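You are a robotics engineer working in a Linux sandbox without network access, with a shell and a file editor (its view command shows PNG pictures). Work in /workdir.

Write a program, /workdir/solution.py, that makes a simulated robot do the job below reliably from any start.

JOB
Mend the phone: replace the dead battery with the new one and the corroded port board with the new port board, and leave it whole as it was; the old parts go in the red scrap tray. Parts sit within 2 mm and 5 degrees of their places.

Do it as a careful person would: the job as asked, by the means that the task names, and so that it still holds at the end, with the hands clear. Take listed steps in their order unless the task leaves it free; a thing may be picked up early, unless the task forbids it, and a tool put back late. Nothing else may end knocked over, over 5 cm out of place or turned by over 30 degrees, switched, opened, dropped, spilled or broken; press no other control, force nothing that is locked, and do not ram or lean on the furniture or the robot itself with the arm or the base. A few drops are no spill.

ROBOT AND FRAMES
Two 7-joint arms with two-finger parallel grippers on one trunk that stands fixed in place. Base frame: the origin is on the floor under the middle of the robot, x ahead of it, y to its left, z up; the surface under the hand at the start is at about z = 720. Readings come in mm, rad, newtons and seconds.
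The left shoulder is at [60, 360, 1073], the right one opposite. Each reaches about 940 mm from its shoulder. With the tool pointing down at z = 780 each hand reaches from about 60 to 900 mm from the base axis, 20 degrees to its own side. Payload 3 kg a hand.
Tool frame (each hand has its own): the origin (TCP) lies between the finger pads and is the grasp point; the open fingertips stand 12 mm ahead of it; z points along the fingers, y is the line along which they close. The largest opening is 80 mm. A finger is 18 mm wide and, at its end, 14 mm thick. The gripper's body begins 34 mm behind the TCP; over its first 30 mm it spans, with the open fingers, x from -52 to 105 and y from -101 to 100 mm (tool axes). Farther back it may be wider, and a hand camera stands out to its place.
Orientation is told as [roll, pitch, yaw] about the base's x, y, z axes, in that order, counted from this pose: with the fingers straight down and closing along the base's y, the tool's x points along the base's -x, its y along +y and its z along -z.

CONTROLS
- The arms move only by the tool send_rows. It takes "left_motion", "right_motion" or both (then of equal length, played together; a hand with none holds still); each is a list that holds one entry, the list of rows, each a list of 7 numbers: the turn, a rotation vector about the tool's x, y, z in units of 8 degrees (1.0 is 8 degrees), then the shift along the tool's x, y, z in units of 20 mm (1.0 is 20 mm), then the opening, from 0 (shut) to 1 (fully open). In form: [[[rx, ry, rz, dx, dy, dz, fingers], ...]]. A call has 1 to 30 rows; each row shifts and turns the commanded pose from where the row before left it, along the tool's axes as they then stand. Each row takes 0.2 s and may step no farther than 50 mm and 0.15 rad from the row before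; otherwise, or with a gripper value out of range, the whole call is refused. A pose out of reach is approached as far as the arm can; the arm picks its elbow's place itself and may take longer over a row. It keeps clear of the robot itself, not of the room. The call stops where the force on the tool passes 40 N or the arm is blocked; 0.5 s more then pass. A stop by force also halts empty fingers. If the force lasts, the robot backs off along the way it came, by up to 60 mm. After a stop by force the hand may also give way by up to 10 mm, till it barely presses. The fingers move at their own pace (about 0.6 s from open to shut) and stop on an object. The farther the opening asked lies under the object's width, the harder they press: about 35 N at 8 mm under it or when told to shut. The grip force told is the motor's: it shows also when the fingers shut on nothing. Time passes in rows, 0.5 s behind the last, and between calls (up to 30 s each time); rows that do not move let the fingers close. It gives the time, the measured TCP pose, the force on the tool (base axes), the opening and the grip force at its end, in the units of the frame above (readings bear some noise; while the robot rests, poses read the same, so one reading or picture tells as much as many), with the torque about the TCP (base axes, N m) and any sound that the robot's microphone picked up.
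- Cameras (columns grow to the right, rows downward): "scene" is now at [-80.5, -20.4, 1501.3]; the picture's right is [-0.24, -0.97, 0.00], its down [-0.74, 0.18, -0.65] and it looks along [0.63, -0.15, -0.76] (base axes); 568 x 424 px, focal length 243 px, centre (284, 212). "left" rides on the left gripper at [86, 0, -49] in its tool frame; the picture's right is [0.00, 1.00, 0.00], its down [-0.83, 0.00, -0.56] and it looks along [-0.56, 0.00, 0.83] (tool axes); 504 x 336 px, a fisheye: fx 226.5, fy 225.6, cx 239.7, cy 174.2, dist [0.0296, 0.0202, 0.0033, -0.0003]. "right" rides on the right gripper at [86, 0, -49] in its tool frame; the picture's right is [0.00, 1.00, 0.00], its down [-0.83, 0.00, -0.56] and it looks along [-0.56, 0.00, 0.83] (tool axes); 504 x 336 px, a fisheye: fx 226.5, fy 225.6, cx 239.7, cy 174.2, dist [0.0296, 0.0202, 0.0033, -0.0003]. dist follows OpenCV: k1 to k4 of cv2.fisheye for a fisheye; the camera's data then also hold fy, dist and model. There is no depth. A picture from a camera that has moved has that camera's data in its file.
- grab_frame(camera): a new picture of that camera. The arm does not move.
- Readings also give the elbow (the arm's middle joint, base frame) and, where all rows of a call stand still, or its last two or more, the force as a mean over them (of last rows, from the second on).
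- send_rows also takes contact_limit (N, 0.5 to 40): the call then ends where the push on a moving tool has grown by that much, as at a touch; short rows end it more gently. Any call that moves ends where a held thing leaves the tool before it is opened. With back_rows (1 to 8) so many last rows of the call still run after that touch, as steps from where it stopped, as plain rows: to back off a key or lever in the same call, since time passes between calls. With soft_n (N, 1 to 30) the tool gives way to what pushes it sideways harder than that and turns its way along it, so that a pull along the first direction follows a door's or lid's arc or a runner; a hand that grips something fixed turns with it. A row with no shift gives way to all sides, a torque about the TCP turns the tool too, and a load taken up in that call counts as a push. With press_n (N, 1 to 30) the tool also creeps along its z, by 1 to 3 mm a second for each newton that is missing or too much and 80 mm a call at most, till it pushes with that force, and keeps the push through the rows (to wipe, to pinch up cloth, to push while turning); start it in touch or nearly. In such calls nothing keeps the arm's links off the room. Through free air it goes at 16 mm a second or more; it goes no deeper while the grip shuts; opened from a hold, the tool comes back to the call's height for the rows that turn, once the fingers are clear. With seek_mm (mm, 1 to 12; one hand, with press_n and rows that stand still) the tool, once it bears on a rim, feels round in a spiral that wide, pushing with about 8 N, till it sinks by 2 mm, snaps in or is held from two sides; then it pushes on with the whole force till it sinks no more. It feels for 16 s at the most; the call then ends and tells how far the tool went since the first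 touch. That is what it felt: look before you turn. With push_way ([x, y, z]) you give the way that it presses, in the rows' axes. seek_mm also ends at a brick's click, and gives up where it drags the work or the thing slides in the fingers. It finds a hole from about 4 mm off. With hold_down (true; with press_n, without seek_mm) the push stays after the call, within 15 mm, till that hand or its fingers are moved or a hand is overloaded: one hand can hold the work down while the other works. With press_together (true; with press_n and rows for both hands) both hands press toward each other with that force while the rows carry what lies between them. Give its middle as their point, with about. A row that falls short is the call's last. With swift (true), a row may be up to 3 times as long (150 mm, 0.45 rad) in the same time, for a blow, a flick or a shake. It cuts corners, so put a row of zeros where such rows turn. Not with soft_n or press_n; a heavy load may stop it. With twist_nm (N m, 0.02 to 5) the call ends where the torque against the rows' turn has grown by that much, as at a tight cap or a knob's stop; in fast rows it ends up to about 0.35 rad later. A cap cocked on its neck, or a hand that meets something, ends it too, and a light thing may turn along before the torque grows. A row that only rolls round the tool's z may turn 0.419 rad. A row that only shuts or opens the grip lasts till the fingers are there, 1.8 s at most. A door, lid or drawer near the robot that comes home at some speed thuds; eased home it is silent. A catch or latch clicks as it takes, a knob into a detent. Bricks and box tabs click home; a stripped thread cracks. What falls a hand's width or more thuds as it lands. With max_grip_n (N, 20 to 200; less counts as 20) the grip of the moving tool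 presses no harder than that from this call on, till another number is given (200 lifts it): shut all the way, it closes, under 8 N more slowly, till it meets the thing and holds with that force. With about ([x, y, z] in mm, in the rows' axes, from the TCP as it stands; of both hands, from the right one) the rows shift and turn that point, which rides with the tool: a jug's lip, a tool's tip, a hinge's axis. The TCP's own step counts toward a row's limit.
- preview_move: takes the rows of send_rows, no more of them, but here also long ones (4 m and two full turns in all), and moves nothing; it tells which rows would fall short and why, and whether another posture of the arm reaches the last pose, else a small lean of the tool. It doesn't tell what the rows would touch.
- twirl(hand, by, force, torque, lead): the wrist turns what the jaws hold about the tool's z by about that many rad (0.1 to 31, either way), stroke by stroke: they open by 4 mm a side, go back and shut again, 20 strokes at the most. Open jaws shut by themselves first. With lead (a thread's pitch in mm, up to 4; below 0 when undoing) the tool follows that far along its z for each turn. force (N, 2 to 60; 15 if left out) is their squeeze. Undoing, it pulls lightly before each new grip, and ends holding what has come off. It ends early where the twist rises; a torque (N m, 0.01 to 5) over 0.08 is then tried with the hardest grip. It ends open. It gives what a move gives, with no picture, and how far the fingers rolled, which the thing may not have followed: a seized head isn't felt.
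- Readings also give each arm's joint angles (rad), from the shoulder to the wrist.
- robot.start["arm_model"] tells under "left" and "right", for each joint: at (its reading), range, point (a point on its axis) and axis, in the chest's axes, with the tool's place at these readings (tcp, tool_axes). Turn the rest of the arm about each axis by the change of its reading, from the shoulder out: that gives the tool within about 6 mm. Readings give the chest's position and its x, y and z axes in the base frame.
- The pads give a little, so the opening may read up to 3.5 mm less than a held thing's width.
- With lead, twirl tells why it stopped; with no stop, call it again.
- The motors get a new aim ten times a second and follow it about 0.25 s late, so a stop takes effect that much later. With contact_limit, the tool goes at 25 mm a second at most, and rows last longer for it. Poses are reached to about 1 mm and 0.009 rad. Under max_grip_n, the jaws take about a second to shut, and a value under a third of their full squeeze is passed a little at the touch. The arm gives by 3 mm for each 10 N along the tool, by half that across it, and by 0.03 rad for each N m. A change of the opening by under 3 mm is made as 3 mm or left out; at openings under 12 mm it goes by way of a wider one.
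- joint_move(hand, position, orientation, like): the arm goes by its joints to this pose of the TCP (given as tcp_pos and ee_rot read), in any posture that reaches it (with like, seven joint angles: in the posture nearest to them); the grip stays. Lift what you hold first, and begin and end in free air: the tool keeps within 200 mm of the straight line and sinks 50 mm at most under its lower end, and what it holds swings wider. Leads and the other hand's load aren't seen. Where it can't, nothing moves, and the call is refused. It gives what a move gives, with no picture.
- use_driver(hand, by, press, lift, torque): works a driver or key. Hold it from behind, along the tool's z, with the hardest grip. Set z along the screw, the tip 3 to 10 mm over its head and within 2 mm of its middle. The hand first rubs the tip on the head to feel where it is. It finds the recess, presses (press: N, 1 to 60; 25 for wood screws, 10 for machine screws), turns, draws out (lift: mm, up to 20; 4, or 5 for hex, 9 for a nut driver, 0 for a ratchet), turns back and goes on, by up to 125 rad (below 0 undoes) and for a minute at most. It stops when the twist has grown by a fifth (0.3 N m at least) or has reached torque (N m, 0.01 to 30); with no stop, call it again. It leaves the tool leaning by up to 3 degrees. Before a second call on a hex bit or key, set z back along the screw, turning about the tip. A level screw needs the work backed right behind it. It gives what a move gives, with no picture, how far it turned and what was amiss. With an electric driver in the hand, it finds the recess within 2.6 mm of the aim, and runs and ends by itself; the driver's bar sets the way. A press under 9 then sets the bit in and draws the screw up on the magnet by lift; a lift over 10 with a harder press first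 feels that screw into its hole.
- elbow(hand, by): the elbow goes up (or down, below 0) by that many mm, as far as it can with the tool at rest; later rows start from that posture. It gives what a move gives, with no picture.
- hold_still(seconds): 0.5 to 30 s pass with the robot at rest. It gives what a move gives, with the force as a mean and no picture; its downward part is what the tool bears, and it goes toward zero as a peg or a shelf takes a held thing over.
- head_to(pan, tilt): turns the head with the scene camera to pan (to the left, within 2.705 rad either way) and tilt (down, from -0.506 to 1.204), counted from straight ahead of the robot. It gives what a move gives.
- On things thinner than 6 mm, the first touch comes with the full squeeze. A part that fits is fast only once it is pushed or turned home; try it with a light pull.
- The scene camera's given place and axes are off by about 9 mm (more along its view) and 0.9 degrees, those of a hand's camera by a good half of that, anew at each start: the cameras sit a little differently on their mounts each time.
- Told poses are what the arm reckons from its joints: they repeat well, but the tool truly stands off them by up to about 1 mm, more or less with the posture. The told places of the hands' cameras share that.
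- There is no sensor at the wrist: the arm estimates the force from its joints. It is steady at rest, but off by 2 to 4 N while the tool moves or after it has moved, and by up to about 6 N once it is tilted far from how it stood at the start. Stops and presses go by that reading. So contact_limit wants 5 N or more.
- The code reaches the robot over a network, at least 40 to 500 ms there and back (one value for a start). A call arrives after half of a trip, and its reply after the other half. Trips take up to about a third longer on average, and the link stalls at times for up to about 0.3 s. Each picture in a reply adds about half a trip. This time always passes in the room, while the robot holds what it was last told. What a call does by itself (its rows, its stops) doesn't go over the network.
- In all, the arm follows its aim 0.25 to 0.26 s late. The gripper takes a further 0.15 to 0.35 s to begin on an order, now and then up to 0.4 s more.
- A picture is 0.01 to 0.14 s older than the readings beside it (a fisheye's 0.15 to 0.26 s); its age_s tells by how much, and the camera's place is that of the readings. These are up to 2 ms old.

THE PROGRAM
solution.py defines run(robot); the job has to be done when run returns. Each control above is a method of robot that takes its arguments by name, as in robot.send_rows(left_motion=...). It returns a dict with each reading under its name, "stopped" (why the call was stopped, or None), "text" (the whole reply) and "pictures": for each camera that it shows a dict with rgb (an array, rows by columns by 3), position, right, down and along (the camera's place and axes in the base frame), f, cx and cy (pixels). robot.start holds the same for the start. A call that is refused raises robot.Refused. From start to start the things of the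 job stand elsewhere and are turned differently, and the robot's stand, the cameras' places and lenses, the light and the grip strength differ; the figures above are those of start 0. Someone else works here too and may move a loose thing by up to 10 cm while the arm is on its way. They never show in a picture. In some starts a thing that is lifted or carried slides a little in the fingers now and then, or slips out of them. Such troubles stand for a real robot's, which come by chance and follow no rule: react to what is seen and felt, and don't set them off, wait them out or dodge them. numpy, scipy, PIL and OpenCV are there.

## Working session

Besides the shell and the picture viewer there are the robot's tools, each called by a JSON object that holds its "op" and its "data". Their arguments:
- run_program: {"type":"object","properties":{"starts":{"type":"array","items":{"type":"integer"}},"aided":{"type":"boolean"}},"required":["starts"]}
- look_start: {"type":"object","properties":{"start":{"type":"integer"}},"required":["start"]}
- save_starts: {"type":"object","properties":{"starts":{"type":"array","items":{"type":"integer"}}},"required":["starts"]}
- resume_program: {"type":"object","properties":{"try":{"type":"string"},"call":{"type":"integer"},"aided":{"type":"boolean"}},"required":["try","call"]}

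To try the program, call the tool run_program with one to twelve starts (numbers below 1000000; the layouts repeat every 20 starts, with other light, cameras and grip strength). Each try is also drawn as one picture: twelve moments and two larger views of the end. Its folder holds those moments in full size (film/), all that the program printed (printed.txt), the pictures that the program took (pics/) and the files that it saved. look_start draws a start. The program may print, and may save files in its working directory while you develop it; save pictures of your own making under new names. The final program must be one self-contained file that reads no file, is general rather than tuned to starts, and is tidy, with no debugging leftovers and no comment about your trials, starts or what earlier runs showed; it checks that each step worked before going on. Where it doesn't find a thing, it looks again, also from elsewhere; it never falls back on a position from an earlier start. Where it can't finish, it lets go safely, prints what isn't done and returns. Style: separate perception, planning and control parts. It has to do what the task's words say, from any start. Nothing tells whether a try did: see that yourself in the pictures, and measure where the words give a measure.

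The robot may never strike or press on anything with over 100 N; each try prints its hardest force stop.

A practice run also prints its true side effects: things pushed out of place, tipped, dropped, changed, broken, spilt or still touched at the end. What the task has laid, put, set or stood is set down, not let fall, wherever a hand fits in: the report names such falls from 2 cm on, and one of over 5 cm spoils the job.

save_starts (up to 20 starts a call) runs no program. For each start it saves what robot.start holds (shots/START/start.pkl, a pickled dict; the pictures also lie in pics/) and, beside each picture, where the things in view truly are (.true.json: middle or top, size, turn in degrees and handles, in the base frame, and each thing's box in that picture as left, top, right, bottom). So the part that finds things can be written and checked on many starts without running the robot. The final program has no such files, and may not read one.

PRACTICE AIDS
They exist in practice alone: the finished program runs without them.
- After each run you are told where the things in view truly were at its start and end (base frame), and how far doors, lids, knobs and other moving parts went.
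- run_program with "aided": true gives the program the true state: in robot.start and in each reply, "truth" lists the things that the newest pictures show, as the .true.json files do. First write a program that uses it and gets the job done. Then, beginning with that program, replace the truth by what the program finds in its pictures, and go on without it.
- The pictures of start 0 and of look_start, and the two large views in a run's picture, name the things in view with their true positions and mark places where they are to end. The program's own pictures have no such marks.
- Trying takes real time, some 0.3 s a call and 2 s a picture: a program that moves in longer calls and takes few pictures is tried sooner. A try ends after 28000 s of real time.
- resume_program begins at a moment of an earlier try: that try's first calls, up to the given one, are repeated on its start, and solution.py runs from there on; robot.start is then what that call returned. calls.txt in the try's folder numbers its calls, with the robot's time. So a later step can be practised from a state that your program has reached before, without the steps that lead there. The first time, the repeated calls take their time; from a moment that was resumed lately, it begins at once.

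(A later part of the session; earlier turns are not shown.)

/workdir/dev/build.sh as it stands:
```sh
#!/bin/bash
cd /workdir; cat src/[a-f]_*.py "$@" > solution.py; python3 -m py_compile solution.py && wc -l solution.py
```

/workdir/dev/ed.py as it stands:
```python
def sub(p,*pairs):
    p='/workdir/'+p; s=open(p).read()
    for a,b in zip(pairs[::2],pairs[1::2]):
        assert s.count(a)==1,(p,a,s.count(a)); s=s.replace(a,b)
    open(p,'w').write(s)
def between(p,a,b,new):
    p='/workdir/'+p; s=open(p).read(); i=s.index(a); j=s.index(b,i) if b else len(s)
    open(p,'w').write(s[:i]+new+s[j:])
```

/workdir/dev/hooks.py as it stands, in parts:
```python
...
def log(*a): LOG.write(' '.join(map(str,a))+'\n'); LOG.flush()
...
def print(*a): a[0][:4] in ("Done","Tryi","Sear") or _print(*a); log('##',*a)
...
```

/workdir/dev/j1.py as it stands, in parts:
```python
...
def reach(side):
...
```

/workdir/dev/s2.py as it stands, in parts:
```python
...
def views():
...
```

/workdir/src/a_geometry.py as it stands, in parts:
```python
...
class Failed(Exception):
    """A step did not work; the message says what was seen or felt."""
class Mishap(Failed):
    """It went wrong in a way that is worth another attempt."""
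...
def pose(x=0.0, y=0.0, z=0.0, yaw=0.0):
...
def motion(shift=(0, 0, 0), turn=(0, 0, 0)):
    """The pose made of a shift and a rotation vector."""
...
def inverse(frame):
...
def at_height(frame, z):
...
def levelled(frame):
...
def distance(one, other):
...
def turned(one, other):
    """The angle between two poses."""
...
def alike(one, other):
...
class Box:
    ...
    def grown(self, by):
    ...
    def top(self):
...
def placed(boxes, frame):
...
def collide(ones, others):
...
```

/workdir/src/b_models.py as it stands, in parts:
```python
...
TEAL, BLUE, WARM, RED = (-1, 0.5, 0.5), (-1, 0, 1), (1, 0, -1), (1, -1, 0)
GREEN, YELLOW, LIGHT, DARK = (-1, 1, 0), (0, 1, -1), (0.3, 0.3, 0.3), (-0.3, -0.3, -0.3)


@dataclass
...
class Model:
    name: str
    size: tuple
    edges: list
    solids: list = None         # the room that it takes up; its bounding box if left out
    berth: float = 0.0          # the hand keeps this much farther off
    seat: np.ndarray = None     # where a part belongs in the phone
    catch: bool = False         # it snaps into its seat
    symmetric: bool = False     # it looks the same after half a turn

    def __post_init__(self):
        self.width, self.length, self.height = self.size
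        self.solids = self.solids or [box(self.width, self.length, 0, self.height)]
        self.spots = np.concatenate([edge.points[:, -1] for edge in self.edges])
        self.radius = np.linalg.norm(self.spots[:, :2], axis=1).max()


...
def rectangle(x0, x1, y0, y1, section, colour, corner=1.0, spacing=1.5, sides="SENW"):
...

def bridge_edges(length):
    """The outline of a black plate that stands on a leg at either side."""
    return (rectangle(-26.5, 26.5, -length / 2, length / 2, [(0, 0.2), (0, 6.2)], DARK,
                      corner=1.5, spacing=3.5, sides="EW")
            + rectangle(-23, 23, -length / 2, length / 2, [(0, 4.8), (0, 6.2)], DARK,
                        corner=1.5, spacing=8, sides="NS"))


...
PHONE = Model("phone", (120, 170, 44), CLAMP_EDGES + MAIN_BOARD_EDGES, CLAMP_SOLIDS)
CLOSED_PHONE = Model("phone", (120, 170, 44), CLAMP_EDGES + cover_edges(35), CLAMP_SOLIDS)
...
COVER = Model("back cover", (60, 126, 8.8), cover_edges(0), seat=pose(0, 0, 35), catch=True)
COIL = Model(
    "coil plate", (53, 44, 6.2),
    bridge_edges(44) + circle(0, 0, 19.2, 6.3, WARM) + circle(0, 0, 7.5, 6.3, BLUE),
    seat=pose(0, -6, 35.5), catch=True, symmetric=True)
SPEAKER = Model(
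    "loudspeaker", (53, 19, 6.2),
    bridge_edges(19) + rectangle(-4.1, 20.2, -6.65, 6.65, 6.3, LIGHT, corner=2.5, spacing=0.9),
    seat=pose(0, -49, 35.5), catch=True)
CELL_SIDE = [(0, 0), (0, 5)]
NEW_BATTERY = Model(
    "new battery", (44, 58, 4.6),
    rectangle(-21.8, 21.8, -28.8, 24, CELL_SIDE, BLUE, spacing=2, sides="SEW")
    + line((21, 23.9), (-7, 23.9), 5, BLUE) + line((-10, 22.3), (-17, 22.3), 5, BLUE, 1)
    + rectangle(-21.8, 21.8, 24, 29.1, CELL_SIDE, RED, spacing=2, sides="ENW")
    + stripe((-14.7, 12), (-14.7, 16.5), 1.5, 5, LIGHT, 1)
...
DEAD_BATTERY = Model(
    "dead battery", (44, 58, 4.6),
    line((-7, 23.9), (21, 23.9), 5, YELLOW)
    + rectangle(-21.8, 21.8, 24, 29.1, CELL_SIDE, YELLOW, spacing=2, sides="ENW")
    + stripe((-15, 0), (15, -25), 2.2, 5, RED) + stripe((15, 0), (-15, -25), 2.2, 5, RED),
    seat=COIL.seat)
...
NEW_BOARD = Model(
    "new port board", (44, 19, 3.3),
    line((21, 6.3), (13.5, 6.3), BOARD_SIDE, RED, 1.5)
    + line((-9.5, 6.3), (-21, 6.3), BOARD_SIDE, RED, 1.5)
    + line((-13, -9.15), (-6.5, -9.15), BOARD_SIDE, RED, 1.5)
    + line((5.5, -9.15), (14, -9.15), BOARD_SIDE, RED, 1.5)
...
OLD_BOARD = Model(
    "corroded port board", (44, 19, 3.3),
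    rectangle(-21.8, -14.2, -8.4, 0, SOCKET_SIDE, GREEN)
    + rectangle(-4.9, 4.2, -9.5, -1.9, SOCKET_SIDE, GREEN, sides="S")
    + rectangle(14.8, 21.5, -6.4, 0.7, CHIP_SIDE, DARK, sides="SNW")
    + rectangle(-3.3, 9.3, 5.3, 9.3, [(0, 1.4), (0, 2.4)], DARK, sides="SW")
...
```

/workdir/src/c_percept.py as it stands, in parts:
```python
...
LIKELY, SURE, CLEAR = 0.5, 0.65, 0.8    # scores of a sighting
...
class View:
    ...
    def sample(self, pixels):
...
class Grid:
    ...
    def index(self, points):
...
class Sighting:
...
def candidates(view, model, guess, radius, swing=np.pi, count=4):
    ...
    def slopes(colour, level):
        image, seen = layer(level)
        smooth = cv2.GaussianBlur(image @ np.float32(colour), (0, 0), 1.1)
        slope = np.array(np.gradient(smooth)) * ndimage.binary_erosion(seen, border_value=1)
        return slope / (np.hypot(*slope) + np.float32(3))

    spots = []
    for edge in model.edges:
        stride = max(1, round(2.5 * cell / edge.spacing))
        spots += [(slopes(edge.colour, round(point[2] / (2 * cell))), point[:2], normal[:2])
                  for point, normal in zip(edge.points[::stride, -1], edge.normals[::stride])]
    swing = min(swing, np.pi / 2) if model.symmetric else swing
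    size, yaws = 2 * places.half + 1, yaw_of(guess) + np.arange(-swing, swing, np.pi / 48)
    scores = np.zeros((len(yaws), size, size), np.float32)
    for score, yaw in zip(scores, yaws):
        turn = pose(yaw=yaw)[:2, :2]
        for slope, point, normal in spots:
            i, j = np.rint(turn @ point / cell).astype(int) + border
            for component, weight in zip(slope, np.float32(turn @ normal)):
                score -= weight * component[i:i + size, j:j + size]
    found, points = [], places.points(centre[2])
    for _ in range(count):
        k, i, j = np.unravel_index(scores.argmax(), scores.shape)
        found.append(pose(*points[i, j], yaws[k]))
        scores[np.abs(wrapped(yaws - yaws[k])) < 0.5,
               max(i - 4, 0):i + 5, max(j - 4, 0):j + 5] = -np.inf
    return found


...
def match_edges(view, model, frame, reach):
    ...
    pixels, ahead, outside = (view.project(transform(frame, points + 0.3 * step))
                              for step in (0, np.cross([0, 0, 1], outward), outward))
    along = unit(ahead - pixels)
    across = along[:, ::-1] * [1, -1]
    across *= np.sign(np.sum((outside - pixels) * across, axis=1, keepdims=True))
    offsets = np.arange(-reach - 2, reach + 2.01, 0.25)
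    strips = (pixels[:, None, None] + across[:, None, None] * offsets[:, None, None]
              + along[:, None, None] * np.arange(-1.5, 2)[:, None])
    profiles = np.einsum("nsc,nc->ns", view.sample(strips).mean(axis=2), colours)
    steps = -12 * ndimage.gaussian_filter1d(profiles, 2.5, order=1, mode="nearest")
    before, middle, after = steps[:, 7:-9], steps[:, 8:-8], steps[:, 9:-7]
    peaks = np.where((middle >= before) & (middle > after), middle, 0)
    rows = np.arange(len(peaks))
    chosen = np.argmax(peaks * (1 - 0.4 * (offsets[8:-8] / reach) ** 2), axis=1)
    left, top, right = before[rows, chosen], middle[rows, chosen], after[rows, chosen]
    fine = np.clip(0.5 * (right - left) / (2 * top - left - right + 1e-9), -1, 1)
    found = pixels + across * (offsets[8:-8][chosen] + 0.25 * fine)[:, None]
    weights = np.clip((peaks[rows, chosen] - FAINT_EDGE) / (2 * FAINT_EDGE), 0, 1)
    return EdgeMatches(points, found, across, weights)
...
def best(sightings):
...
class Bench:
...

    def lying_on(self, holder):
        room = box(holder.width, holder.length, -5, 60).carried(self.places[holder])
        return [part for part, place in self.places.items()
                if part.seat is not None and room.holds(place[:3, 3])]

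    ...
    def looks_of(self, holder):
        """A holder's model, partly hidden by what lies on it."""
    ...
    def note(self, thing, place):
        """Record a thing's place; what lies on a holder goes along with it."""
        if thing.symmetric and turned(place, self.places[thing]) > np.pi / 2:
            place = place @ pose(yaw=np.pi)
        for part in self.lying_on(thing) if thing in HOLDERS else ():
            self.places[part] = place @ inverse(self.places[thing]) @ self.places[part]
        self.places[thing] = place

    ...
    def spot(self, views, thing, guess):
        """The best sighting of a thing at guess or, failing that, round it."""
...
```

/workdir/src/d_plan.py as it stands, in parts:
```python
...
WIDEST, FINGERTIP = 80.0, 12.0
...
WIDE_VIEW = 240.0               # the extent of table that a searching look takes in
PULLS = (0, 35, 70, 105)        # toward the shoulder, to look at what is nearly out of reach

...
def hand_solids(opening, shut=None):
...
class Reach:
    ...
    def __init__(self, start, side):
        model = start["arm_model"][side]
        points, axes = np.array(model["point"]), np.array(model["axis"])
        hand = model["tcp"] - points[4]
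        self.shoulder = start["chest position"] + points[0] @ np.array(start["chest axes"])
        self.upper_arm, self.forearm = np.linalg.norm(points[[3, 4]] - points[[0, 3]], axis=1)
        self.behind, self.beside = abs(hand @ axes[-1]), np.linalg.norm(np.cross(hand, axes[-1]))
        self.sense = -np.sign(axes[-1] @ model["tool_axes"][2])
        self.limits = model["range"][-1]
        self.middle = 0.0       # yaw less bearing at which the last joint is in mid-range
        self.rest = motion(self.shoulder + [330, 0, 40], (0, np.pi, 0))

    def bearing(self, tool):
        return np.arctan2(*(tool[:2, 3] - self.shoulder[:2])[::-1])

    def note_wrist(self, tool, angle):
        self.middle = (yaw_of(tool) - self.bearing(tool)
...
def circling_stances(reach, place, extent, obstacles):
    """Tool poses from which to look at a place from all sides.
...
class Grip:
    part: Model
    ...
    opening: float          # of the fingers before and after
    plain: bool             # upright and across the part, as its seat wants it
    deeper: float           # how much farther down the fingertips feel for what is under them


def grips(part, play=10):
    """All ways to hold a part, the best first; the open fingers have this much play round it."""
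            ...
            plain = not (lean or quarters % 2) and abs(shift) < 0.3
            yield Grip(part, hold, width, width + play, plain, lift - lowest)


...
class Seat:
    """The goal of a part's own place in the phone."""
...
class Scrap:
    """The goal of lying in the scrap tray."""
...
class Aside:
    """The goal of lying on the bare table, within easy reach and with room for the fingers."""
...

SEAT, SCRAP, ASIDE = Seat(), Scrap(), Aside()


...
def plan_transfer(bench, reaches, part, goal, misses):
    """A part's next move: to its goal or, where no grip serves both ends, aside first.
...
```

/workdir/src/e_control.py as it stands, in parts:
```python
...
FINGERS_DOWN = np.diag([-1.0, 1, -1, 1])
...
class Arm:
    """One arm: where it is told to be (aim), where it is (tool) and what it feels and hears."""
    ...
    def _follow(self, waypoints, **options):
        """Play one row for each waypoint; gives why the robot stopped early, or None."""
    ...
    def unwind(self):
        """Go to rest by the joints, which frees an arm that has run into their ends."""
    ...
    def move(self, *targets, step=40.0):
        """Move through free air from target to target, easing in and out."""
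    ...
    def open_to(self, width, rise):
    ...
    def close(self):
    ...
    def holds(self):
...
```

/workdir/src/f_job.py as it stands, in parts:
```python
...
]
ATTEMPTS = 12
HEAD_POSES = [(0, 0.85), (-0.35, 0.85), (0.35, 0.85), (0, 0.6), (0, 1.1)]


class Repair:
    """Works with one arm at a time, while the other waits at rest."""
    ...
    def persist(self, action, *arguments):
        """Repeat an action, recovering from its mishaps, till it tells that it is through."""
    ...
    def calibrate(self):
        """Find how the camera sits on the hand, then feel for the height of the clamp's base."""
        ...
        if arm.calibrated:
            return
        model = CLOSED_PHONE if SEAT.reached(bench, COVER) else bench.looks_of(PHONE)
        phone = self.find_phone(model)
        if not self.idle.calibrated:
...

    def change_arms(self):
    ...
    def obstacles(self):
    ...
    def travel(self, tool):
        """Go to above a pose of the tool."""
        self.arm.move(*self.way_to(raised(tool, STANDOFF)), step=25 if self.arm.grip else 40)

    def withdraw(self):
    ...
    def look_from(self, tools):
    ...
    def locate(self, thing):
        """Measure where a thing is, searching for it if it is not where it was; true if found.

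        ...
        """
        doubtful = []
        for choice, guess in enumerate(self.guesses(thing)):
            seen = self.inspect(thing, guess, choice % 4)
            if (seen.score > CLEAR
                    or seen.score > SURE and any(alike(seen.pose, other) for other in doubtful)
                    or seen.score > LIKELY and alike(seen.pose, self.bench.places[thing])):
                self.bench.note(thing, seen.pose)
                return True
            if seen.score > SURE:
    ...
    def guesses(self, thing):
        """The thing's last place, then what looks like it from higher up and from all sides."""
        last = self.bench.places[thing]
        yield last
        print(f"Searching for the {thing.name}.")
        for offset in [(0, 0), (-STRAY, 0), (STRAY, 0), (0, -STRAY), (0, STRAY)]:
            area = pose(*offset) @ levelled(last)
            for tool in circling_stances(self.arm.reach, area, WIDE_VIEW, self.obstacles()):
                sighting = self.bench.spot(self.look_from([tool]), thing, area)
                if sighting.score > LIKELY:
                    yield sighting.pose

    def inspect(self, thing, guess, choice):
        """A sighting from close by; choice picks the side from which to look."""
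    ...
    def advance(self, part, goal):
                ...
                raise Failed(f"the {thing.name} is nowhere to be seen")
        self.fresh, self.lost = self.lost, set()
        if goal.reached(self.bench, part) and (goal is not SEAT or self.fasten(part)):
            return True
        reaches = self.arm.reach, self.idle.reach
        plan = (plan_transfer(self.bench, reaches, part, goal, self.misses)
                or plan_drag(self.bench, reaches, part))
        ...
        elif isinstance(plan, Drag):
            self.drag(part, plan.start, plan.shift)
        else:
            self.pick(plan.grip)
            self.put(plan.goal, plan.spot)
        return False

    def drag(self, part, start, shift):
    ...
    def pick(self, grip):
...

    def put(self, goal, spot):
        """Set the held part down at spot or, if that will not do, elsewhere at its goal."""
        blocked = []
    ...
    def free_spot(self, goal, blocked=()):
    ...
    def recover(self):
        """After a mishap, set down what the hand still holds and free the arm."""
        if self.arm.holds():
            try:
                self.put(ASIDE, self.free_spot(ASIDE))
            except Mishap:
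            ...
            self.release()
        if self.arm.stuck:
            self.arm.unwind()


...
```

View /workdir/my/a.png

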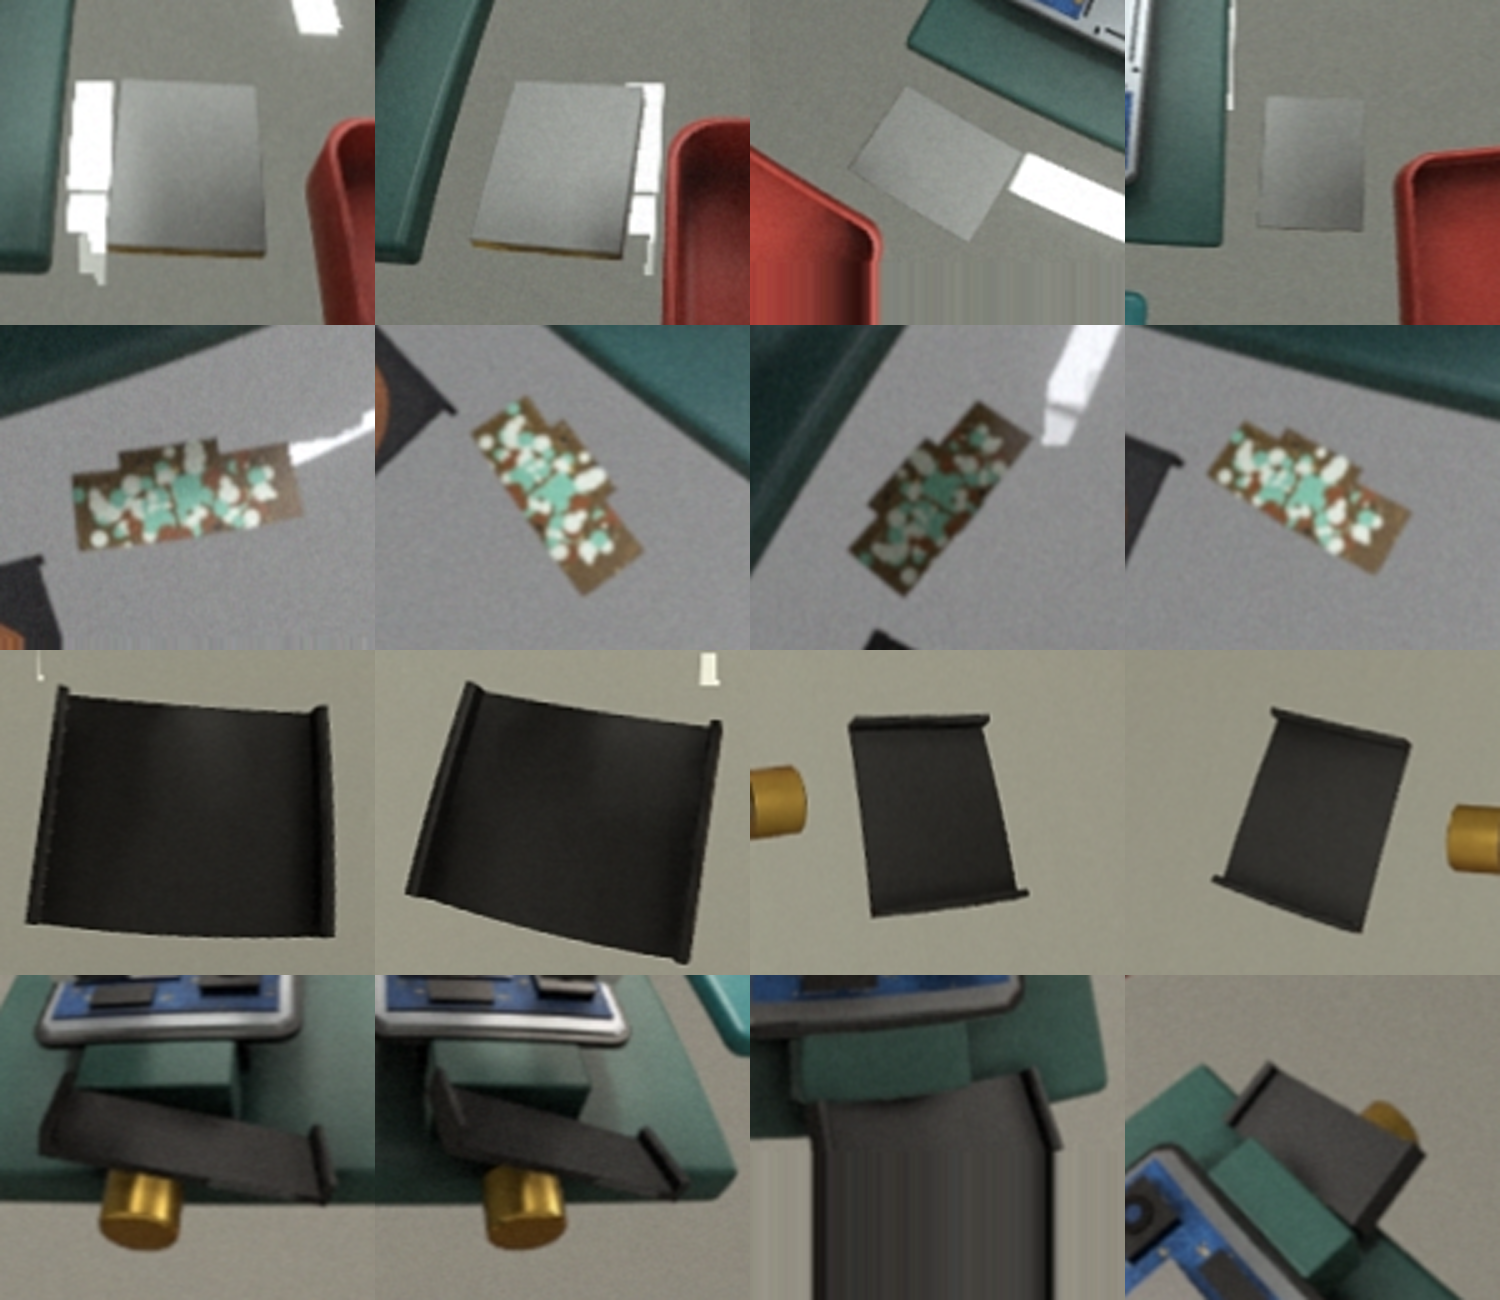

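```bash
cd /workdir; cat > dev/x1.py <<'E'

def run(robot):
    np.set_printoptions(suppress=True,precision=2,linewidth=200)
    last={}
    class P:
        start=robot.start; Refused=robot.Refused
        def __getattr__(s,k):
            def f(**kw): last['r']=getattr(robot,k)(**kw); return last['r']
            return f
    R,L=Arm(P(),'right'),Arm(P(),'left')
    def say(a,w): r=last['r']; print(w,a.side,a.tool[:3,3],np.array(r[a.side+'_joint angles']),np.array(r[a.side+'_elbow']).round(),a.force,round(distance(a.aim,a.tool),1),round(turned(a.aim,a.tool),3))
    def offer(a,roll):
        s=np.sign(a.reach.shoulder[1])
        return motion((460,0,1130),(-s*np.pi/2,0,0))@FINGERS_DOWN@pose(yaw=-s*roll)
    for a in (R,L): a.move(at_height(a.aim,a.reach.rest[2,3]),a.reach.rest); say(a,'rest')
    for g,t in ((R,L),(L,R)):
        try:
            g.aim_opening=44; g.move(offer(g,np.pi/4)@pose(z=-12),step=25); say(g,'offer')
            t.aim_opening=35; T=offer(t,-np.pi/4)@pose(z=-12+7)
            t.move(T@pose(z=-40)); say(t,'near'); t.move(T,step=4); say(t,'in')
            t.aim_opening=19; t._follow([t.aim]*4); say(t,'shut %.0f'%t.opening)
            robot.grab_frame(camera=t.side); robot.grab_frame(camera='scene')
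        except Mishap as m: print(m,last['r']['text'][:400])
        for a in (t,g): a.move(a.aim@pose(z=-40),a.reach.rest,step=25); say(a,'back')
E
dev/build.sh dev/x1.py
```

```text
1547 solution.py
```

{"op": "run_program", "data": {"starts": [4], "aided": true}}

```text
start 4: the program ran to its end; ended at 64 s after 18 calls; force stops 0; side effects: none; picture: runs/031_start4/film.png
truly, at the start (base frame, mm): new port board middle [408.0, -184.0, 732.0], turned 171.0 degrees; new battery middle [409.0, -269.0, 732.0], turned -174.0 degrees; back cover middle [560.0, -68.0, 759.0], turned -180.0 degrees; red scrap tray top [755.0, -193.0, 724.0], turned -180.0 degrees; leaflet middle [663.0, -445.0, 853.0], turned -179.0 degrees; new parts mat middle [408.0, -234.0, 725.0], turned -180.0 degrees; clamped phone middle [560.0, -77.0, 740.0], turned -180.0 degrees; red scrap tray middle [755.0, -193.0, 734.0], turned -180.0 degrees
truly, at the end (base frame, mm): new port board middle [408.0, -184.0, 732.0], turned 171.0 degrees; new battery middle [409.0, -269.0, 732.0], turned -174.0 degrees; back cover middle [560.0, -68.0, 759.0], turned -180.0 degrees; red scrap tray top [755.0, -193.0, 724.0], turned -180.0 degrees; new parts mat middle [408.0, -234.0, 725.0], turned -180.0 degrees; leaflet middle [663.0, -445.0, 853.0], turned -179.0 degrees
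rest right [ 390.  -360.6 1113. ] [ 0.01 -0.73 -0.01  2.62 -0.01  1.25  0.01] [ -89. -362. 1364.] [-0.3  1.  -0.4] 0.6 0.0
rest left [ 390.7  360.3 1112.7] [ 0.14 -0.73 -0.12  2.62 -0.08  1.25  0.08] [ -87.  391. 1363.] [-2.7 -0.1  1.1] 1.0 0.001
offer right [ 460.   -12.1 1130.3] [ 0.46 -0.16 -0.06  2.49  1.85  1.28 -0.02] [  90. -351. 1398.] [2.  1.3 5.2] 0.3 0.003
near left [ 459.6   44.5 1130.2] [ 1.7  -0.7  -1.23  2.52  1.47  0.74 -1.61] [ 161.  531. 1332.] [-0.3 -1.9 -0.9] 0.7 0.007
in left [ 460.1    5.1 1130. ] [ 1.84 -0.64 -1.28  2.46  1.58  0.72 -1.67] [ 182.  502. 1340.] [-1.3 -0.6 -0.3] 0.2 0.006
shut 19 left [ 460.1    5.1 1130. ] [ 1.84 -0.64 -1.28  2.46  1.58  0.72 -1.67] [ 182.  502. 1340.] [-1.2 -0.6 -0.3] 0.2 0.006
back left [ 390.4  360.4 1113.7] [ 0.14 -0.73 -0.12  2.62 -0.08  1.25  0.07] [ -88.  390. 1363.] [-1.5 -1.4 -0.6] 0.9 0.004
back right [ 390.1 -360.5 1113.3] [ 0.   -0.73 -0.    2.62 -0.    1.25  0.01] [ -89. -361. 1364.] [-1.   0.7  1.4] 0.6 0.006
offer left [ 460.3   12.  1129.8] [ 0.64 -0.16 -0.24  2.48  1.83  1.25 -0.02] [  95.  358. 1398.] [-1.4 -1.2 -1.8] 0.5 0.004
near right [ 459.6  -44.7 1130.3] [ 1.11 -0.27 -0.76  2.52  1.7   1.18 -1.6 ] [  99. -409. 1394.] [2.  0.6 4.4] 0.6 0.005
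in right [ 459.8   -5.1 1130.1] [ 1.16 -0.2  -0.72  2.47  1.8   1.16 -1.61] [ 109. -383. 1395.] [2.3 1.8 5.6] 0.2 0.005
shut 19 right [ 459.8   -5.2 1130.1] [ 1.16 -0.2  -0.72  2.47  1.8   1.16 -1.61] [ 109. -383. 1395.] [2.3 1.8 5.6] 0.3 0.005
back right [ 389.7 -360.6 1113.2] [ 0.02 -0.73 -0.02  2.62 -0.01  1.25  0.01] [ -89. -365. 1364.] [-1.4  0.7  0.8] 0.7 0.0
back left [ 390.1  359.7 1113.4] [ 0.15 -0.73 -0.13  2.62 -0.09  1.25  0.08] [ -88.  393. 1363.] [-1.2  0.3  1. ] 0.5 0.006
```

```bash
cd /workdir; cp -r src old/src_031; cat > dev/e40.py <<'E'
from ed import *
sub('src/b_models.py',
'''    symmetric: bool = False     # it looks the same after half a turn
''','''    symmetric: bool = False     # it looks the same after half a turn
    reverse: "Model" = None     # the same part turned over
    upturned: bool = False
''',
'''GREEN, YELLOW, LIGHT, DARK = (-1, 1, 0), (0, 1, -1), (0.3, 0.3, 0.3), (-0.3, -0.3, -0.3)
''','''GREEN, YELLOW, LIGHT, DARK = (-1, 1, 0), (0, 1, -1), (0.3, 0.3, 0.3), (-0.3, -0.3, -0.3)
ANY = (0, 0, 0)     # for an edge that may be any step in colour
''')
open('/workdir/src/b_models.py','a').write('''
def add_underside(part, edges, symmetric=True):
    """Tell how a part looks that has fallen on its back."""
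    part.reverse = replace(part, edges=edges, symmetric=symmetric, reverse=part, upturned=True)


add_underside(COVER, rectangle(-29.9, 29.9, -62.9, 62.9, [(0, 2), (0, 8.8)], TEAL, 9, 4))
add_underside(COIL, bridge_edges(44, plate=0))
add_underside(SPEAKER, bridge_edges(19, plate=0))
add_underside(NEW_BATTERY, rectangle(-21.8, 21.8, -29, 29, CELL_SIDE, BLUE, spacing=2))
add_underside(DEAD_BATTERY, rectangle(-21.8, 21.8, -29, 29, CELL_SIDE, ANY, spacing=2))
add_underside(NEW_BOARD, rectangle(-21.8, 21.8, -9.15, 6.3, 3, RED))
add_underside(OLD_BOARD, rectangle(-21.8, 21.8, -9.15, 6.3, 3, ANY))

''')
sub('src/b_models.py','def bridge_edges(length):','def bridge_edges(length, plate=4.8):',
'''[(0, 4.8), (0, 6.2)], DARK,''','''[(0, plate), (0, plate + 1.4)], DARK,''',
'''a black plate that stands on a leg at either side."""''','''a black plate at this height, with a leg along either side."""''')
sub('src/c_percept.py',
'''        smooth = cv2.GaussianBlur(image @ np.float32(colour), (0, 0), 1.1)
''','''        mixed = image @ np.float32(LIGHT if colour == ANY else colour)
        smooth = cv2.GaussianBlur(mixed, (0, 0), 1.1)
''',
'''        spots += [(slopes(edge.colour, round(point[2] / (2 * cell))), point[:2], normal[:2])
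''','''        spots += [(edge.colour, round(point[2] / (2 * cell)), point[:2], normal[:2])
''',
'''        for slope, point, normal in spots:
            i, j = np.rint(turn @ point / cell).astype(int) + border
            for component, weight in zip(slope, np.float32(turn @ normal)):
                score -= weight * component[i:i + size, j:j + size]
''','''        for colour, level, point, normal in spots:
            i, j = np.rint(turn @ point / cell).astype(int) + border
            slope = slopes(colour, level)[:, i:i + size, j:j + size]
            step = np.einsum("c,cij->ij", np.float32(-turn @ normal), slope)
            score += np.abs(step) if colour == ANY else step
''',
'''    profiles = np.einsum("nsc,nc->ns", view.sample(strips).mean(axis=2), colours)
    steps = -12 * ndimage.gaussian_filter1d(profiles, 2.5, order=1, mode="nearest")
''','''    profiles = view.sample(strips).mean(axis=2)
    drops = -12 * ndimage.gaussian_filter1d(profiles, 2.5, axis=1, order=1, mode="nearest")
    steps = np.where(colours.any(axis=1, keepdims=True), np.einsum("nsc,nc->ns", drops, colours),
                     np.linalg.norm(drops, axis=-1))
''',
'''        if thing.symmetric and turned(place, self.places[thing]) > np.pi / 2:
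''','''        if thing.reverse in self.places:
            self.places[thing] = self.places.pop(thing.reverse)
        if thing.symmetric and turned(place, self.places[thing]) > np.pi / 2:
''',
'''    def lying_on(self, holder):
''','''    def face(self, thing):
        """The model of a thing that is the way up that it was last seen."""
        return thing if thing in self.places else thing.reverse

    def lying_on(self, holder):
''')
sub('src/d_plan.py',
'''        self.rest = motion(self.shoulder + [330, 0, 40], (0, np.pi, 0))
''','''        self.rest = motion(self.shoulder + [330, 0, 40], (0, np.pi, 0))
        # The tool holds a part out to the other hand, with its camera turned half up.
        inward = -np.sign(self.shoulder[1]) * np.pi / 2
        self.offer = (motion(self.shoulder * [1, 0, 1] + [400, 0, 55], (inward, 0, 0))
                      @ motion(turn=(0, np.pi, 0)) @ pose(z=-FINGERTIP, yaw=inward / 2))
''',
'''SEAT, SCRAP, ASIDE = Seat(), Scrap(), Aside()
''','''class Handover:
    """The goal of an upturned part: to be held out to the other hand, which takes its top."""

    def reached(self, bench, part):
        return not part.upturned

    def spots(self, bench, reach, grip):
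        if not grip.lean:
            yield reach.offer @ inverse(grip.hold)


SEAT, SCRAP, ASIDE, HANDOVER = Seat(), Scrap(), Aside(), Handover()


def plan_takeover(reach, held, spot):
    """How an arm takes a part that the other hand holds at spot: the grip and the tool's pose."""
    place = spot @ motion((0, 0, held.part.height), (0, np.pi, 0))
    giver = placed([solid.grown(3) for solid in hand_solids(held.opening, held.width)],
                   spot @ held.hold)
    options = [(grip, place @ grip.hold @ pose(z=OVERLAP))
               for grip in grips(held.part.reverse, play=18) if not grip.lean]
    for grip, tool in sorted(options, key=lambda option: (abs(option[0].shift),
                                                          turned(option[1], reach.rest))):
        if not collide(placed(hand_solids(grip.opening, grip.width), tool), giver):
            return grip, tool
    raise Mishap(f"the other hand has no room to take the {held.part.name}")
''',
'''    plain: bool             # upright and across the part, as its seat wants it
''','''    lean: float
    shift: float            # from the part's middle, as a share of its length
    plain: bool             # upright and across the part, as its seat wants it
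''',
'width + play, plain, lift - lowest)','width + play, lean, shift, plain, lift - lowest)',
'''PULLS = (0,''','''OVERLAP = 4.0                   # in the air, the fingers reach this much farther round a part
PULLS = (0,''')
sub('src/f_job.py',
'''        model = CLOSED_PHONE if SEAT.reached(bench, COVER) else bench.looks_of(PHONE)
''','''        model = CLOSED_PHONE if SEAT.reached(bench, bench.face(COVER)) else bench.looks_of(PHONE)
''',
'''        doubtful = []
        for choice, guess in enumerate(self.guesses(thing)):
            seen = self.inspect(thing, guess, choice % 4)
            if (seen.score > CLEAR
                    or seen.score > SURE and any(alike(seen.pose, other) for other in doubtful)
                    or seen.score > LIKELY and alike(seen.pose, self.bench.places[thing])):
                self.bench.note(thing, seen.pose)
''','''        thing = self.bench.face(thing)
        last, doubtful = self.bench.places[thing], []
        for choice, (face, guess) in enumerate(self.guesses(thing)):
            seen = self.inspect(face, guess, choice % 4)
            if (seen.score > CLEAR
                    or seen.score > SURE and any(alike(seen.pose, other) for other in doubtful)
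                    or seen.score > LIKELY and face is thing and alike(seen.pose, last)):
                self.bench.note(face, seen.pose)
''',
'''        """The thing's last place, then what looks like it from higher up and from all sides."""
        last = self.bench.places[thing]
        yield last
''','''        """Models and poses to check: the thing's last place, then what looks like it from
        higher up and from all sides, then what looks like it turned over."""
        last = self.bench.places[thing]
        yield thing, last
''',
'''            area = pose(*offset) @ levelled(last)
            for tool in circling_stances(self.arm.reach, area, WIDE_VIEW, self.obstacles()):
                sighting = self.bench.spot(self.look_from([tool]), thing, area)
                if sighting.score > LIKELY:
                    yield sighting.pose
''','''            area, views = pose(*offset) @ levelled(last), []
            for tool in circling_stances(self.arm.reach, area, WIDE_VIEW, self.obstacles()):
                views += self.look_from([tool])
                sighting = self.bench.spot(views[-1:], thing, area)
                if sighting.score > LIKELY:
                    yield thing, sighting.pose
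            if thing.reverse and views:
                sighting = best(self.bench.spot([view], thing.reverse, area) for view in views)
                if sighting.score > SURE:
                    yield thing.reverse, sighting.pose
''',
'''        self.fresh, self.lost = self.lost, set()
''','''        self.fresh, self.lost = self.lost, set()
        part = self.bench.face(part)
        if part.upturned and goal is SEAT:
            goal = HANDOVER
''',
'''            self.drag(part, plan.start, plan.shift)
        else:
''','''            self.drag(part, plan.start, plan.shift)
        elif plan.goal is HANDOVER:
            self.pick(plan.grip)
            self.turn_over(plan.spot)
        else:
''',
'''    def put(self, goal, spot):
''','''    def turn_over(self, spot):
        """Pass the held part to the other hand at spot; that hand sets it down the other way up."""
        giver, taker = self.arm, self.idle
        grip, target = plan_takeover(taker.reach, giver.grip, spot)
        self.withdraw()
        giver.wound = taker.wound = True
        taker.aim_opening = grip.opening
        taker.move(target @ BACKED_OFF)
        giver.move(giver.reach.offer, step=CARRY_STEP)
        taker.move(target, step=4)
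        taker.close()
        taker.grip = replace(grip, opening=grip.width + 8)
        if taker.holds():
            self.arm, self.idle = taker, giver
            self.bench.note(grip.part, self.bench.places[giver.grip.part])
        self.idle.open_to(self.idle.opening + 12)
        for arm in (self.idle, self.arm):
            arm.move(arm.aim @ BACKED_OFF, arm.reach.rest, step=CARRY_STEP)
            arm.wound = False
        self.put(ASIDE, self.free_spot(ASIDE))
        if self.arm is taker:
            self.change_arms()

    def put(self, goal, spot):
''',
'''        if self.arm.holds():
            try:
''','''        for arm in (self.idle, self.arm):
            if arm.wound:
                arm.unwind()
        if self.arm.holds():
            try:
''',
'''        if self.arm.stuck:
            self.arm.unwind()
''','',
'step=25 if self.arm.grip else 40','step=CARRY_STEP if self.arm.grip else 40',
'''ATTEMPTS = 12
''','''ATTEMPTS = 12
CARRY_STEP, BACKED_OFF = 25.0, pose(z=-40)
''')
E
grep -n "stuck" src/*.py; grep -l "fell short" runs/0[12]*/log.txt | wc -l;  grep -l "fell short" runs/0[12]*/log.txt | tail -5
```

```text
src/e_control.py:19:        self.grip, self.heard, self.stuck = None, "", False
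src/e_control.py:63:        self.aim, self.stuck = self.tool, True
src/e_control.py:70:        self.aim, self.stuck = self.tool, False
src/f_job.py:299:        if self.arm.stuck:
3
runs/023_start400/log.txt
runs/023_start405/log.txt
runs/023_start407/log.txt
```

```bash
cd /workdir; python3 - <<'E'
s=open('dev/e40.py').read()
i=s.index("        grip, target = plan_takeover(taker.reach"); j=s.index("        self.put(ASIDE, self.free_spot(ASIDE))\n        if self.arm is taker")
s=s[:i]+'''        grip, target = plan_takeover(self.bench, taker.reach, giver.grip, spot)
        self.withdraw()
        try:
            taker.aim_opening = grip.opening
            taker.move(target @ BACKED_OFF)
            giver.move(giver.reach.offer, step=CARRY_STEP)
            taker.move(target, step=4)
            taker.close(grip)
            if taker.holds():
                self.arm, self.idle = taker, giver
                self.bench.note(grip.part, self.bench.places[giver.grip.part])
        finally:
            self.idle.open_to(WIDEST)
            for arm in (self.idle, self.arm):
                arm.move(arm.aim @ BACKED_OFF, arm.reach.rest, step=CARRY_STEP)
'''+s[j:]
i=s.index("'''        if self.arm.holds():\n            try:"); j=s.index("'step=25 if self.arm.grip")
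s=s[:i]+"""'''        arm.close()
''','',
'''        arm.grip = replace(grip, hold=grip.hold @ pose(along, 0, deep), opening=grip.width + 8)
''','''        arm.close(replace(grip, hold=grip.hold @ pose(along, 0, deep)))
''',
"""+s[j:]
s=s.replace("def plan_takeover(reach, held, spot)","def plan_takeover(bench, reach, held, spot)").replace('''        if not collide(placed(hand_solids(grip.opening, grip.width), tool), giver):
''','''        if (not collide(placed(hand_solids(grip.opening, grip.width), tool), giver)
                and next(ASIDE.spots(bench, reach, grip), None) is not None):
''')
open('dev/e40.py','w').write(s)
E
grep -n "arm.close()" -A4 src/f_job.py
```

```text
223:        arm.close()
224-        # Closing centres and squares the part; along the pads it stays where it lay.
225-        along, _, deep = transform(inverse(target), arm.tool[:3, 3])
226-        arm.grip = replace(grip, hold=grip.hold @ pose(along, 0, deep), opening=grip.width + 8)
227-        arm.check_grip()
```

```bash
cd /workdir; diff -rq src old/src_031; python3 - <<'E'
s=open('dev/e40.py').read()
i=s.index("'''        arm.close()\n''',''"); j=s.index("'step=25 if self.arm.grip")
s=s[:i]+s[j:]
s=s.replace("            taker.close(grip)\n","            taker.close()\n            taker.grip = grip\n")
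s+='''
sub('src/e_control.py','def open_to(self, width, rise):','def open_to(self, width, rise=0.0):')
'''
open('dev/e40.py','w').write(s)
E
cd dev; python3 e40.py; cd ..
cat > dev/x2.py <<'E'

# ---- practice only: turn every part over and look at it
def _run(robot):
    s=Repair(robot); s.persist(s.prepare); b=s.bench
    def flip(part):
        if b.face(part).upturned: return True
        s.calibrate()
        if not s.locate(part): raise Failed('lost')
        plan=plan_transfer(b,(s.arm.reach,s.idle.reach),part,HANDOVER,[])
        if plan.reach is s.idle.reach: s.change_arms(); return False
        s.pick(plan.grip)
        if plan.goal is HANDOVER: s.turn_over(plan.spot)
        else: s.put(plan.goal,plan.spot)
    for part in (COVER,COIL,SPEAKER,DEAD_BATTERY,OLD_BOARD,NEW_BOARD,NEW_BATTERY):
        s.persist(flip,part); log('FLIPPED',part.name); f=part.reverse
        for choice in (0,3): s.inspect(f,b.places[f],choice)
    s.look_from(circling_stances(s.arm.reach,b.places[PHONE],WIDE_VIEW,s.obstacles()))
    s.withdraw()
E
dev/build.sh dev/hooks.py dev/x2.py
```

```text
1704 solution.py
```

{"op": "run_program", "data": {"starts": [4,7,10,15], "aided": true}}

```text
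start 4: the program ran to its end; ended at 1054 s after 444 calls; force stops 0; side effects: none; picture: runs/032_start4/film.png
truly, at the start (base frame, mm): new port board middle [408.0, -184.0, 732.0], turned 171.0 degrees; new battery middle [409.0, -269.0, 732.0], turned -174.0 degrees; back cover middle [560.0, -68.0, 759.0], turned -180.0 degrees; red scrap tray top [755.0, -193.0, 724.0], turned -180.0 degrees; leaflet middle [663.0, -445.0, 853.0], turned -179.0 degrees; new parts mat middle [408.0, -234.0, 725.0], turned -180.0 degrees; clamped phone middle [560.0, -77.0, 740.0], turned -180.0 degrees; red scrap tray middle [755.0, -193.0, 734.0], turned -180.0 degrees
truly, at the end (base frame, mm): new port board middle [632.0, 65.0, 722.0], turned 0.0 degrees; new battery middle [296.0, -69.0, 722.0], turned 0.0 degrees; loudspeaker middle [357.0, 3.0, 723.0], turned 0.0 degrees; coil plate middle [442.0, 17.0, 723.0], turned 0.0 degrees; back cover middle [415.0, -67.0, 724.0], turned 90.0 degrees; dead battery middle [722.0, -71.0, 722.0], turned 1.0 degrees; corroded port board middle [558.0, 62.0, 722.0], turned -1.0 degrees; red scrap tray top [755.0, -193.0, 724.0], turned -180.0 degrees; new parts mat middle [408.0, -234.0, 725.0], turned -180.0 degrees; leaflet middle [663.0, -445.0, 853.0], turned -179.0 degrees

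start 7: the program ran to its end; ended at 425 s after 174 calls; force stops 0; side effects: ph battery old is still touched; picture: runs/032_start7/film.png
truly, at the start (base frame, mm): new port board middle [698.0, -151.0, 732.0], turned -85.0 degrees; new battery middle [780.0, -130.0, 732.0], turned -70.0 degrees; back cover middle [718.0, 60.0, 759.0], turned -90.0 degrees; red scrap tray top [843.0, 255.0, 724.0], turned -90.0 degrees; camera bezel middle [633.0, 460.0, 731.0], turned -78.0 degrees; camera module middle [698.0, 459.0, 734.0], turned 105.0 degrees; new parts mat middle [746.0, -138.0, 725.0], turned -76.0 degrees; clamped phone middle [727.0, 60.0, 740.0], turned -90.0 degrees; dual sim holder middle [757.0, 458.0, 731.0], turned 87.0 degrees; red scrap tray middle [843.0, 255.0, 734.0], turned -90.0 degrees; camera bezel middle [638.0, 552.0, 731.0], turned -108.0 degrees; ribbed drying mat middle [758.0, 505.0, 725.0], turned -90.0 degrees; charge port board middle [818.0, 459.0, 732.0], turned 78.0 degrees; camera bezel middle [695.0, 551.0, 731.0], turned 77.0 degrees; dual sim holder middle [756.0, 552.0, 731.0], turned -92.0 degrees; charge port board middle [883.0, 458.0, 732.0], turned -107.0 degrees
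truly, at the end (base frame, mm): new port board middle [698.0, -151.0, 732.0], turned -85.0 degrees; new battery middle [780.0, -130.0, 732.0], turned -70.0 degrees; loudspeaker middle [612.0, -193.0, 723.0], turned 179.0 degrees; coil plate middle [576.0, 36.0, 723.0], turned 180.0 degrees; back cover middle [588.0, -85.0, 724.0], turned 0.0 degrees; dead battery middle [712.0, 60.0, 758.0], turned -90.0 degrees; corroded port board middle [669.0, 60.0, 757.0], turned -90.0 degrees; red scrap tray top [843.0, 255.0, 724.0], turned -90.0 degrees; clamped phone middle [727.0, 60.0, 740.0], turned -90.0 degrees; new parts mat middle [746.0, -138.0, 725.0], turned -76.0 degrees; red scrap tray middle [843.0, 255.0, 734.0], turned -90.0 degrees; leaflet middle [1098.0, 90.0, 853.0], turned -84.0 degrees; camera bezel middle [633.0, 460.0, 731.0], turned -78.0 degrees
CRASH Mishap("the base of the phone's clamp was not felt")

start 10: the program ran to its end; ended at 1093 s after 485 calls; force stops 0; side effects: ph board old is still touched; picture: runs/032_start10/film.png
truly, at the start (base frame, mm): new port board middle [459.0, -149.0, 732.0], turned -175.0 degrees; new battery middle [479.0, -232.0, 732.0], turned -160.0 degrees; back cover middle [660.0, -118.0, 759.0], turned -180.0 degrees; red scrap tray top [855.0, -243.0, 724.0], turned -180.0 degrees; new parts mat middle [471.0, -198.0, 725.0], turned -166.0 degrees; clamped phone middle [660.0, -127.0, 740.0], turned -180.0 degrees; leaflet middle [723.0, -439.0, 853.0], turned 180.0 degrees
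truly, at the end (base frame, mm): new port board middle [459.0, -149.0, 732.0], turned -175.0 degrees; new battery middle [479.0, -232.0, 732.0], turned -160.0 degrees; loudspeaker middle [612.0, 25.0, 723.0], turned 0.0 degrees; coil plate middle [396.0, -23.0, 723.0], turned 0.0 degrees; back cover middle [517.0, -34.0, 724.0], turned 90.0 degrees; dead battery middle [744.0, 15.0, 722.0], turned 1.0 degrees; corroded port board middle [481.0, 108.0, 924.0], turned 90.0 degrees; red scrap tray top [855.0, -243.0, 724.0], turned -180.0 degrees; clamped phone middle [660.0, -127.0, 740.0], turned 180.0 degrees; new parts mat middle [471.0, -198.0, 725.0], turned -166.0 degrees
CRASH Failed('12 attempts were not enough')

start 15: the program ran to its end; ended at 914 s after 392 calls; force stops 3, the hardest at 49 N; side effects: ph battery old was dropped, not set down; picture: runs/032_start15/film.png
truly, at the start (base frame, mm): new port board middle [388.0, -52.0, 732.0], turned 163.0 degrees; new battery middle [375.0, -136.0, 732.0], turned 178.0 degrees; back cover middle [560.0, -18.0, 759.0], turned -180.0 degrees; red scrap tray top [755.0, -143.0, 724.0], turned -180.0 degrees; leaflet middle [580.0, -379.0, 853.0], turned -179.0 degrees; new parts mat middle [380.0, -101.0, 725.0], turned 172.0 degrees; clamped phone middle [560.0, -27.0, 740.0], turned -180.0 degrees; red scrap tray middle [755.0, -143.0, 734.0], turned -180.0 degrees; camera bezel middle [960.0, 67.0, 731.0], turned -168.0 degrees; camera module middle [959.0, 2.0, 734.0], turned 15.0 degrees
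truly, at the end (base frame, mm): 
. ]],

       [[-21.8,  12. ,   0. ],
        [-21.8,  12. ,   5. ]],

       [[-21.8,  10. ,   0. ],
        [-21.8,  10. ,   5. ]],

       [[-21.8,   8. ,   0. ],
        [-21.8,   8. ,   5. ]],

       [[-21.8,   6. ,   0. ],
        [-21.8,   6. ,   5. ]],

       [[-21.8,   4. ,   0. ],
        [-21.8,   4. ,   5. ]],

       [[-21.8,   2. ,   0. ],
        [-21.8,   2. ,   5. ]],

       [[-21.8,   0. ,   0. ],
        [-21.8,   0. ,   5. ]],

       [[-21.8,  -2. ,   0. ],
        [-21.8,  -2. ,   5. ]],

       [[-21.8,  -4. ,   0. ],
        [-21.8,  -4. ,   5. ]],

       [[-21.8,  -6. ,   0. ],
        [-21.8,  -6. ,   5. ]],

       [[-21.8,  -8. ,   0. ],
        [-21.8,  -8. ,   5. ]],

       [[-21.8, -10. ,   0. ],
        [-21.8, -10. ,   5. ]],

       [[-21.8, -12. ,   0. ],
        [-21.8, -12. ,   5. ]],

       [[-21.8, -14. ,   0. ],
        [-21.8, -14. ,   5. ]],

       [[-21.8, -16. ,   0. ],
        [-21.8, -16. ,   5. ]],

       [[-21.8, -18. ,   0. ],
        [-21.8, -18. ,   5. ]],

       [[-21.8, -20. ,   0. ],
        [-21.8, -20. ,   5. ]],

       [[-21.8, -22. ,   0. ],
        [-21.8, -22. ,   5. ]],

       [[-21.8, -24. ,   0. ],
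        [-21.8, -24. ,   5. ]],

       [[-21.8, -26. ,   0. ],
        [-21.8, -26. ,   5. ]],

       [[-21.8, -28. ,   0. ],
        [-21.8, -28. ,   5. ]]]), normals=array([[-1., -0.,  0.],
       [-1., -0.,  0.],
       [-1., -0.,  0.],
       [-1., -0.,  0.],
       [-1., -0.,  0.],
       [-1., -0.,  0.],
       [-1., -0.,  0.],
       [-1., -0.,  0.],
       [-1., -0.,  0.],
       [-1., -0.,  0.],
       [-1., -0.,  0.],
       [-1., -0.,  0.],
       [-1., -0.,  0.],
       [-1., -0.,  0.],
       [-1., -0.,  0.],
       [-1., -0.,  0.],
       [-1., -0.,  0.],
       [-1., -0.,  0.],
       [-1., -0.,  0.],
       [-1., -0.,  0.],
       [-1., -0.,  0.],
       [-1., -0.,  0.],
       [-1., -0.,  0.],
       [-1., -0.,  0.],
       [-1., -0.,  0.],
       [-1., -0.,  0.],
       [-1., -0.,  0.],
       [-1., -0.,  0.],
       [-1., -0.,  0.]]), colour=(0, 0, 0), spacing=2)], solids=[Box(frame=array([[ 1. , -0. ,  0. ,  0. ],
       [ 0. ,  1. ,  0. ,  0. ],
       [ 0. ,  0. ,  1. ,  2.3],
       [ 0. ,  0. ,  0. ,  1. ]]), half=array([22. , 29. ,  2.3]))], berth=0.0, seat=array([[ 1. , -0. ,  0. ,  0. ],
       [ 0. ,  1. ,  0. , -6. ],
       [ 0. ,  0. ,  1. , 35.5],
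       [ 0. ,  0. ,  0. ,  1. ]]), catch=False, symmetric=True, reverse=..., upturned=True), upturned=False))
```

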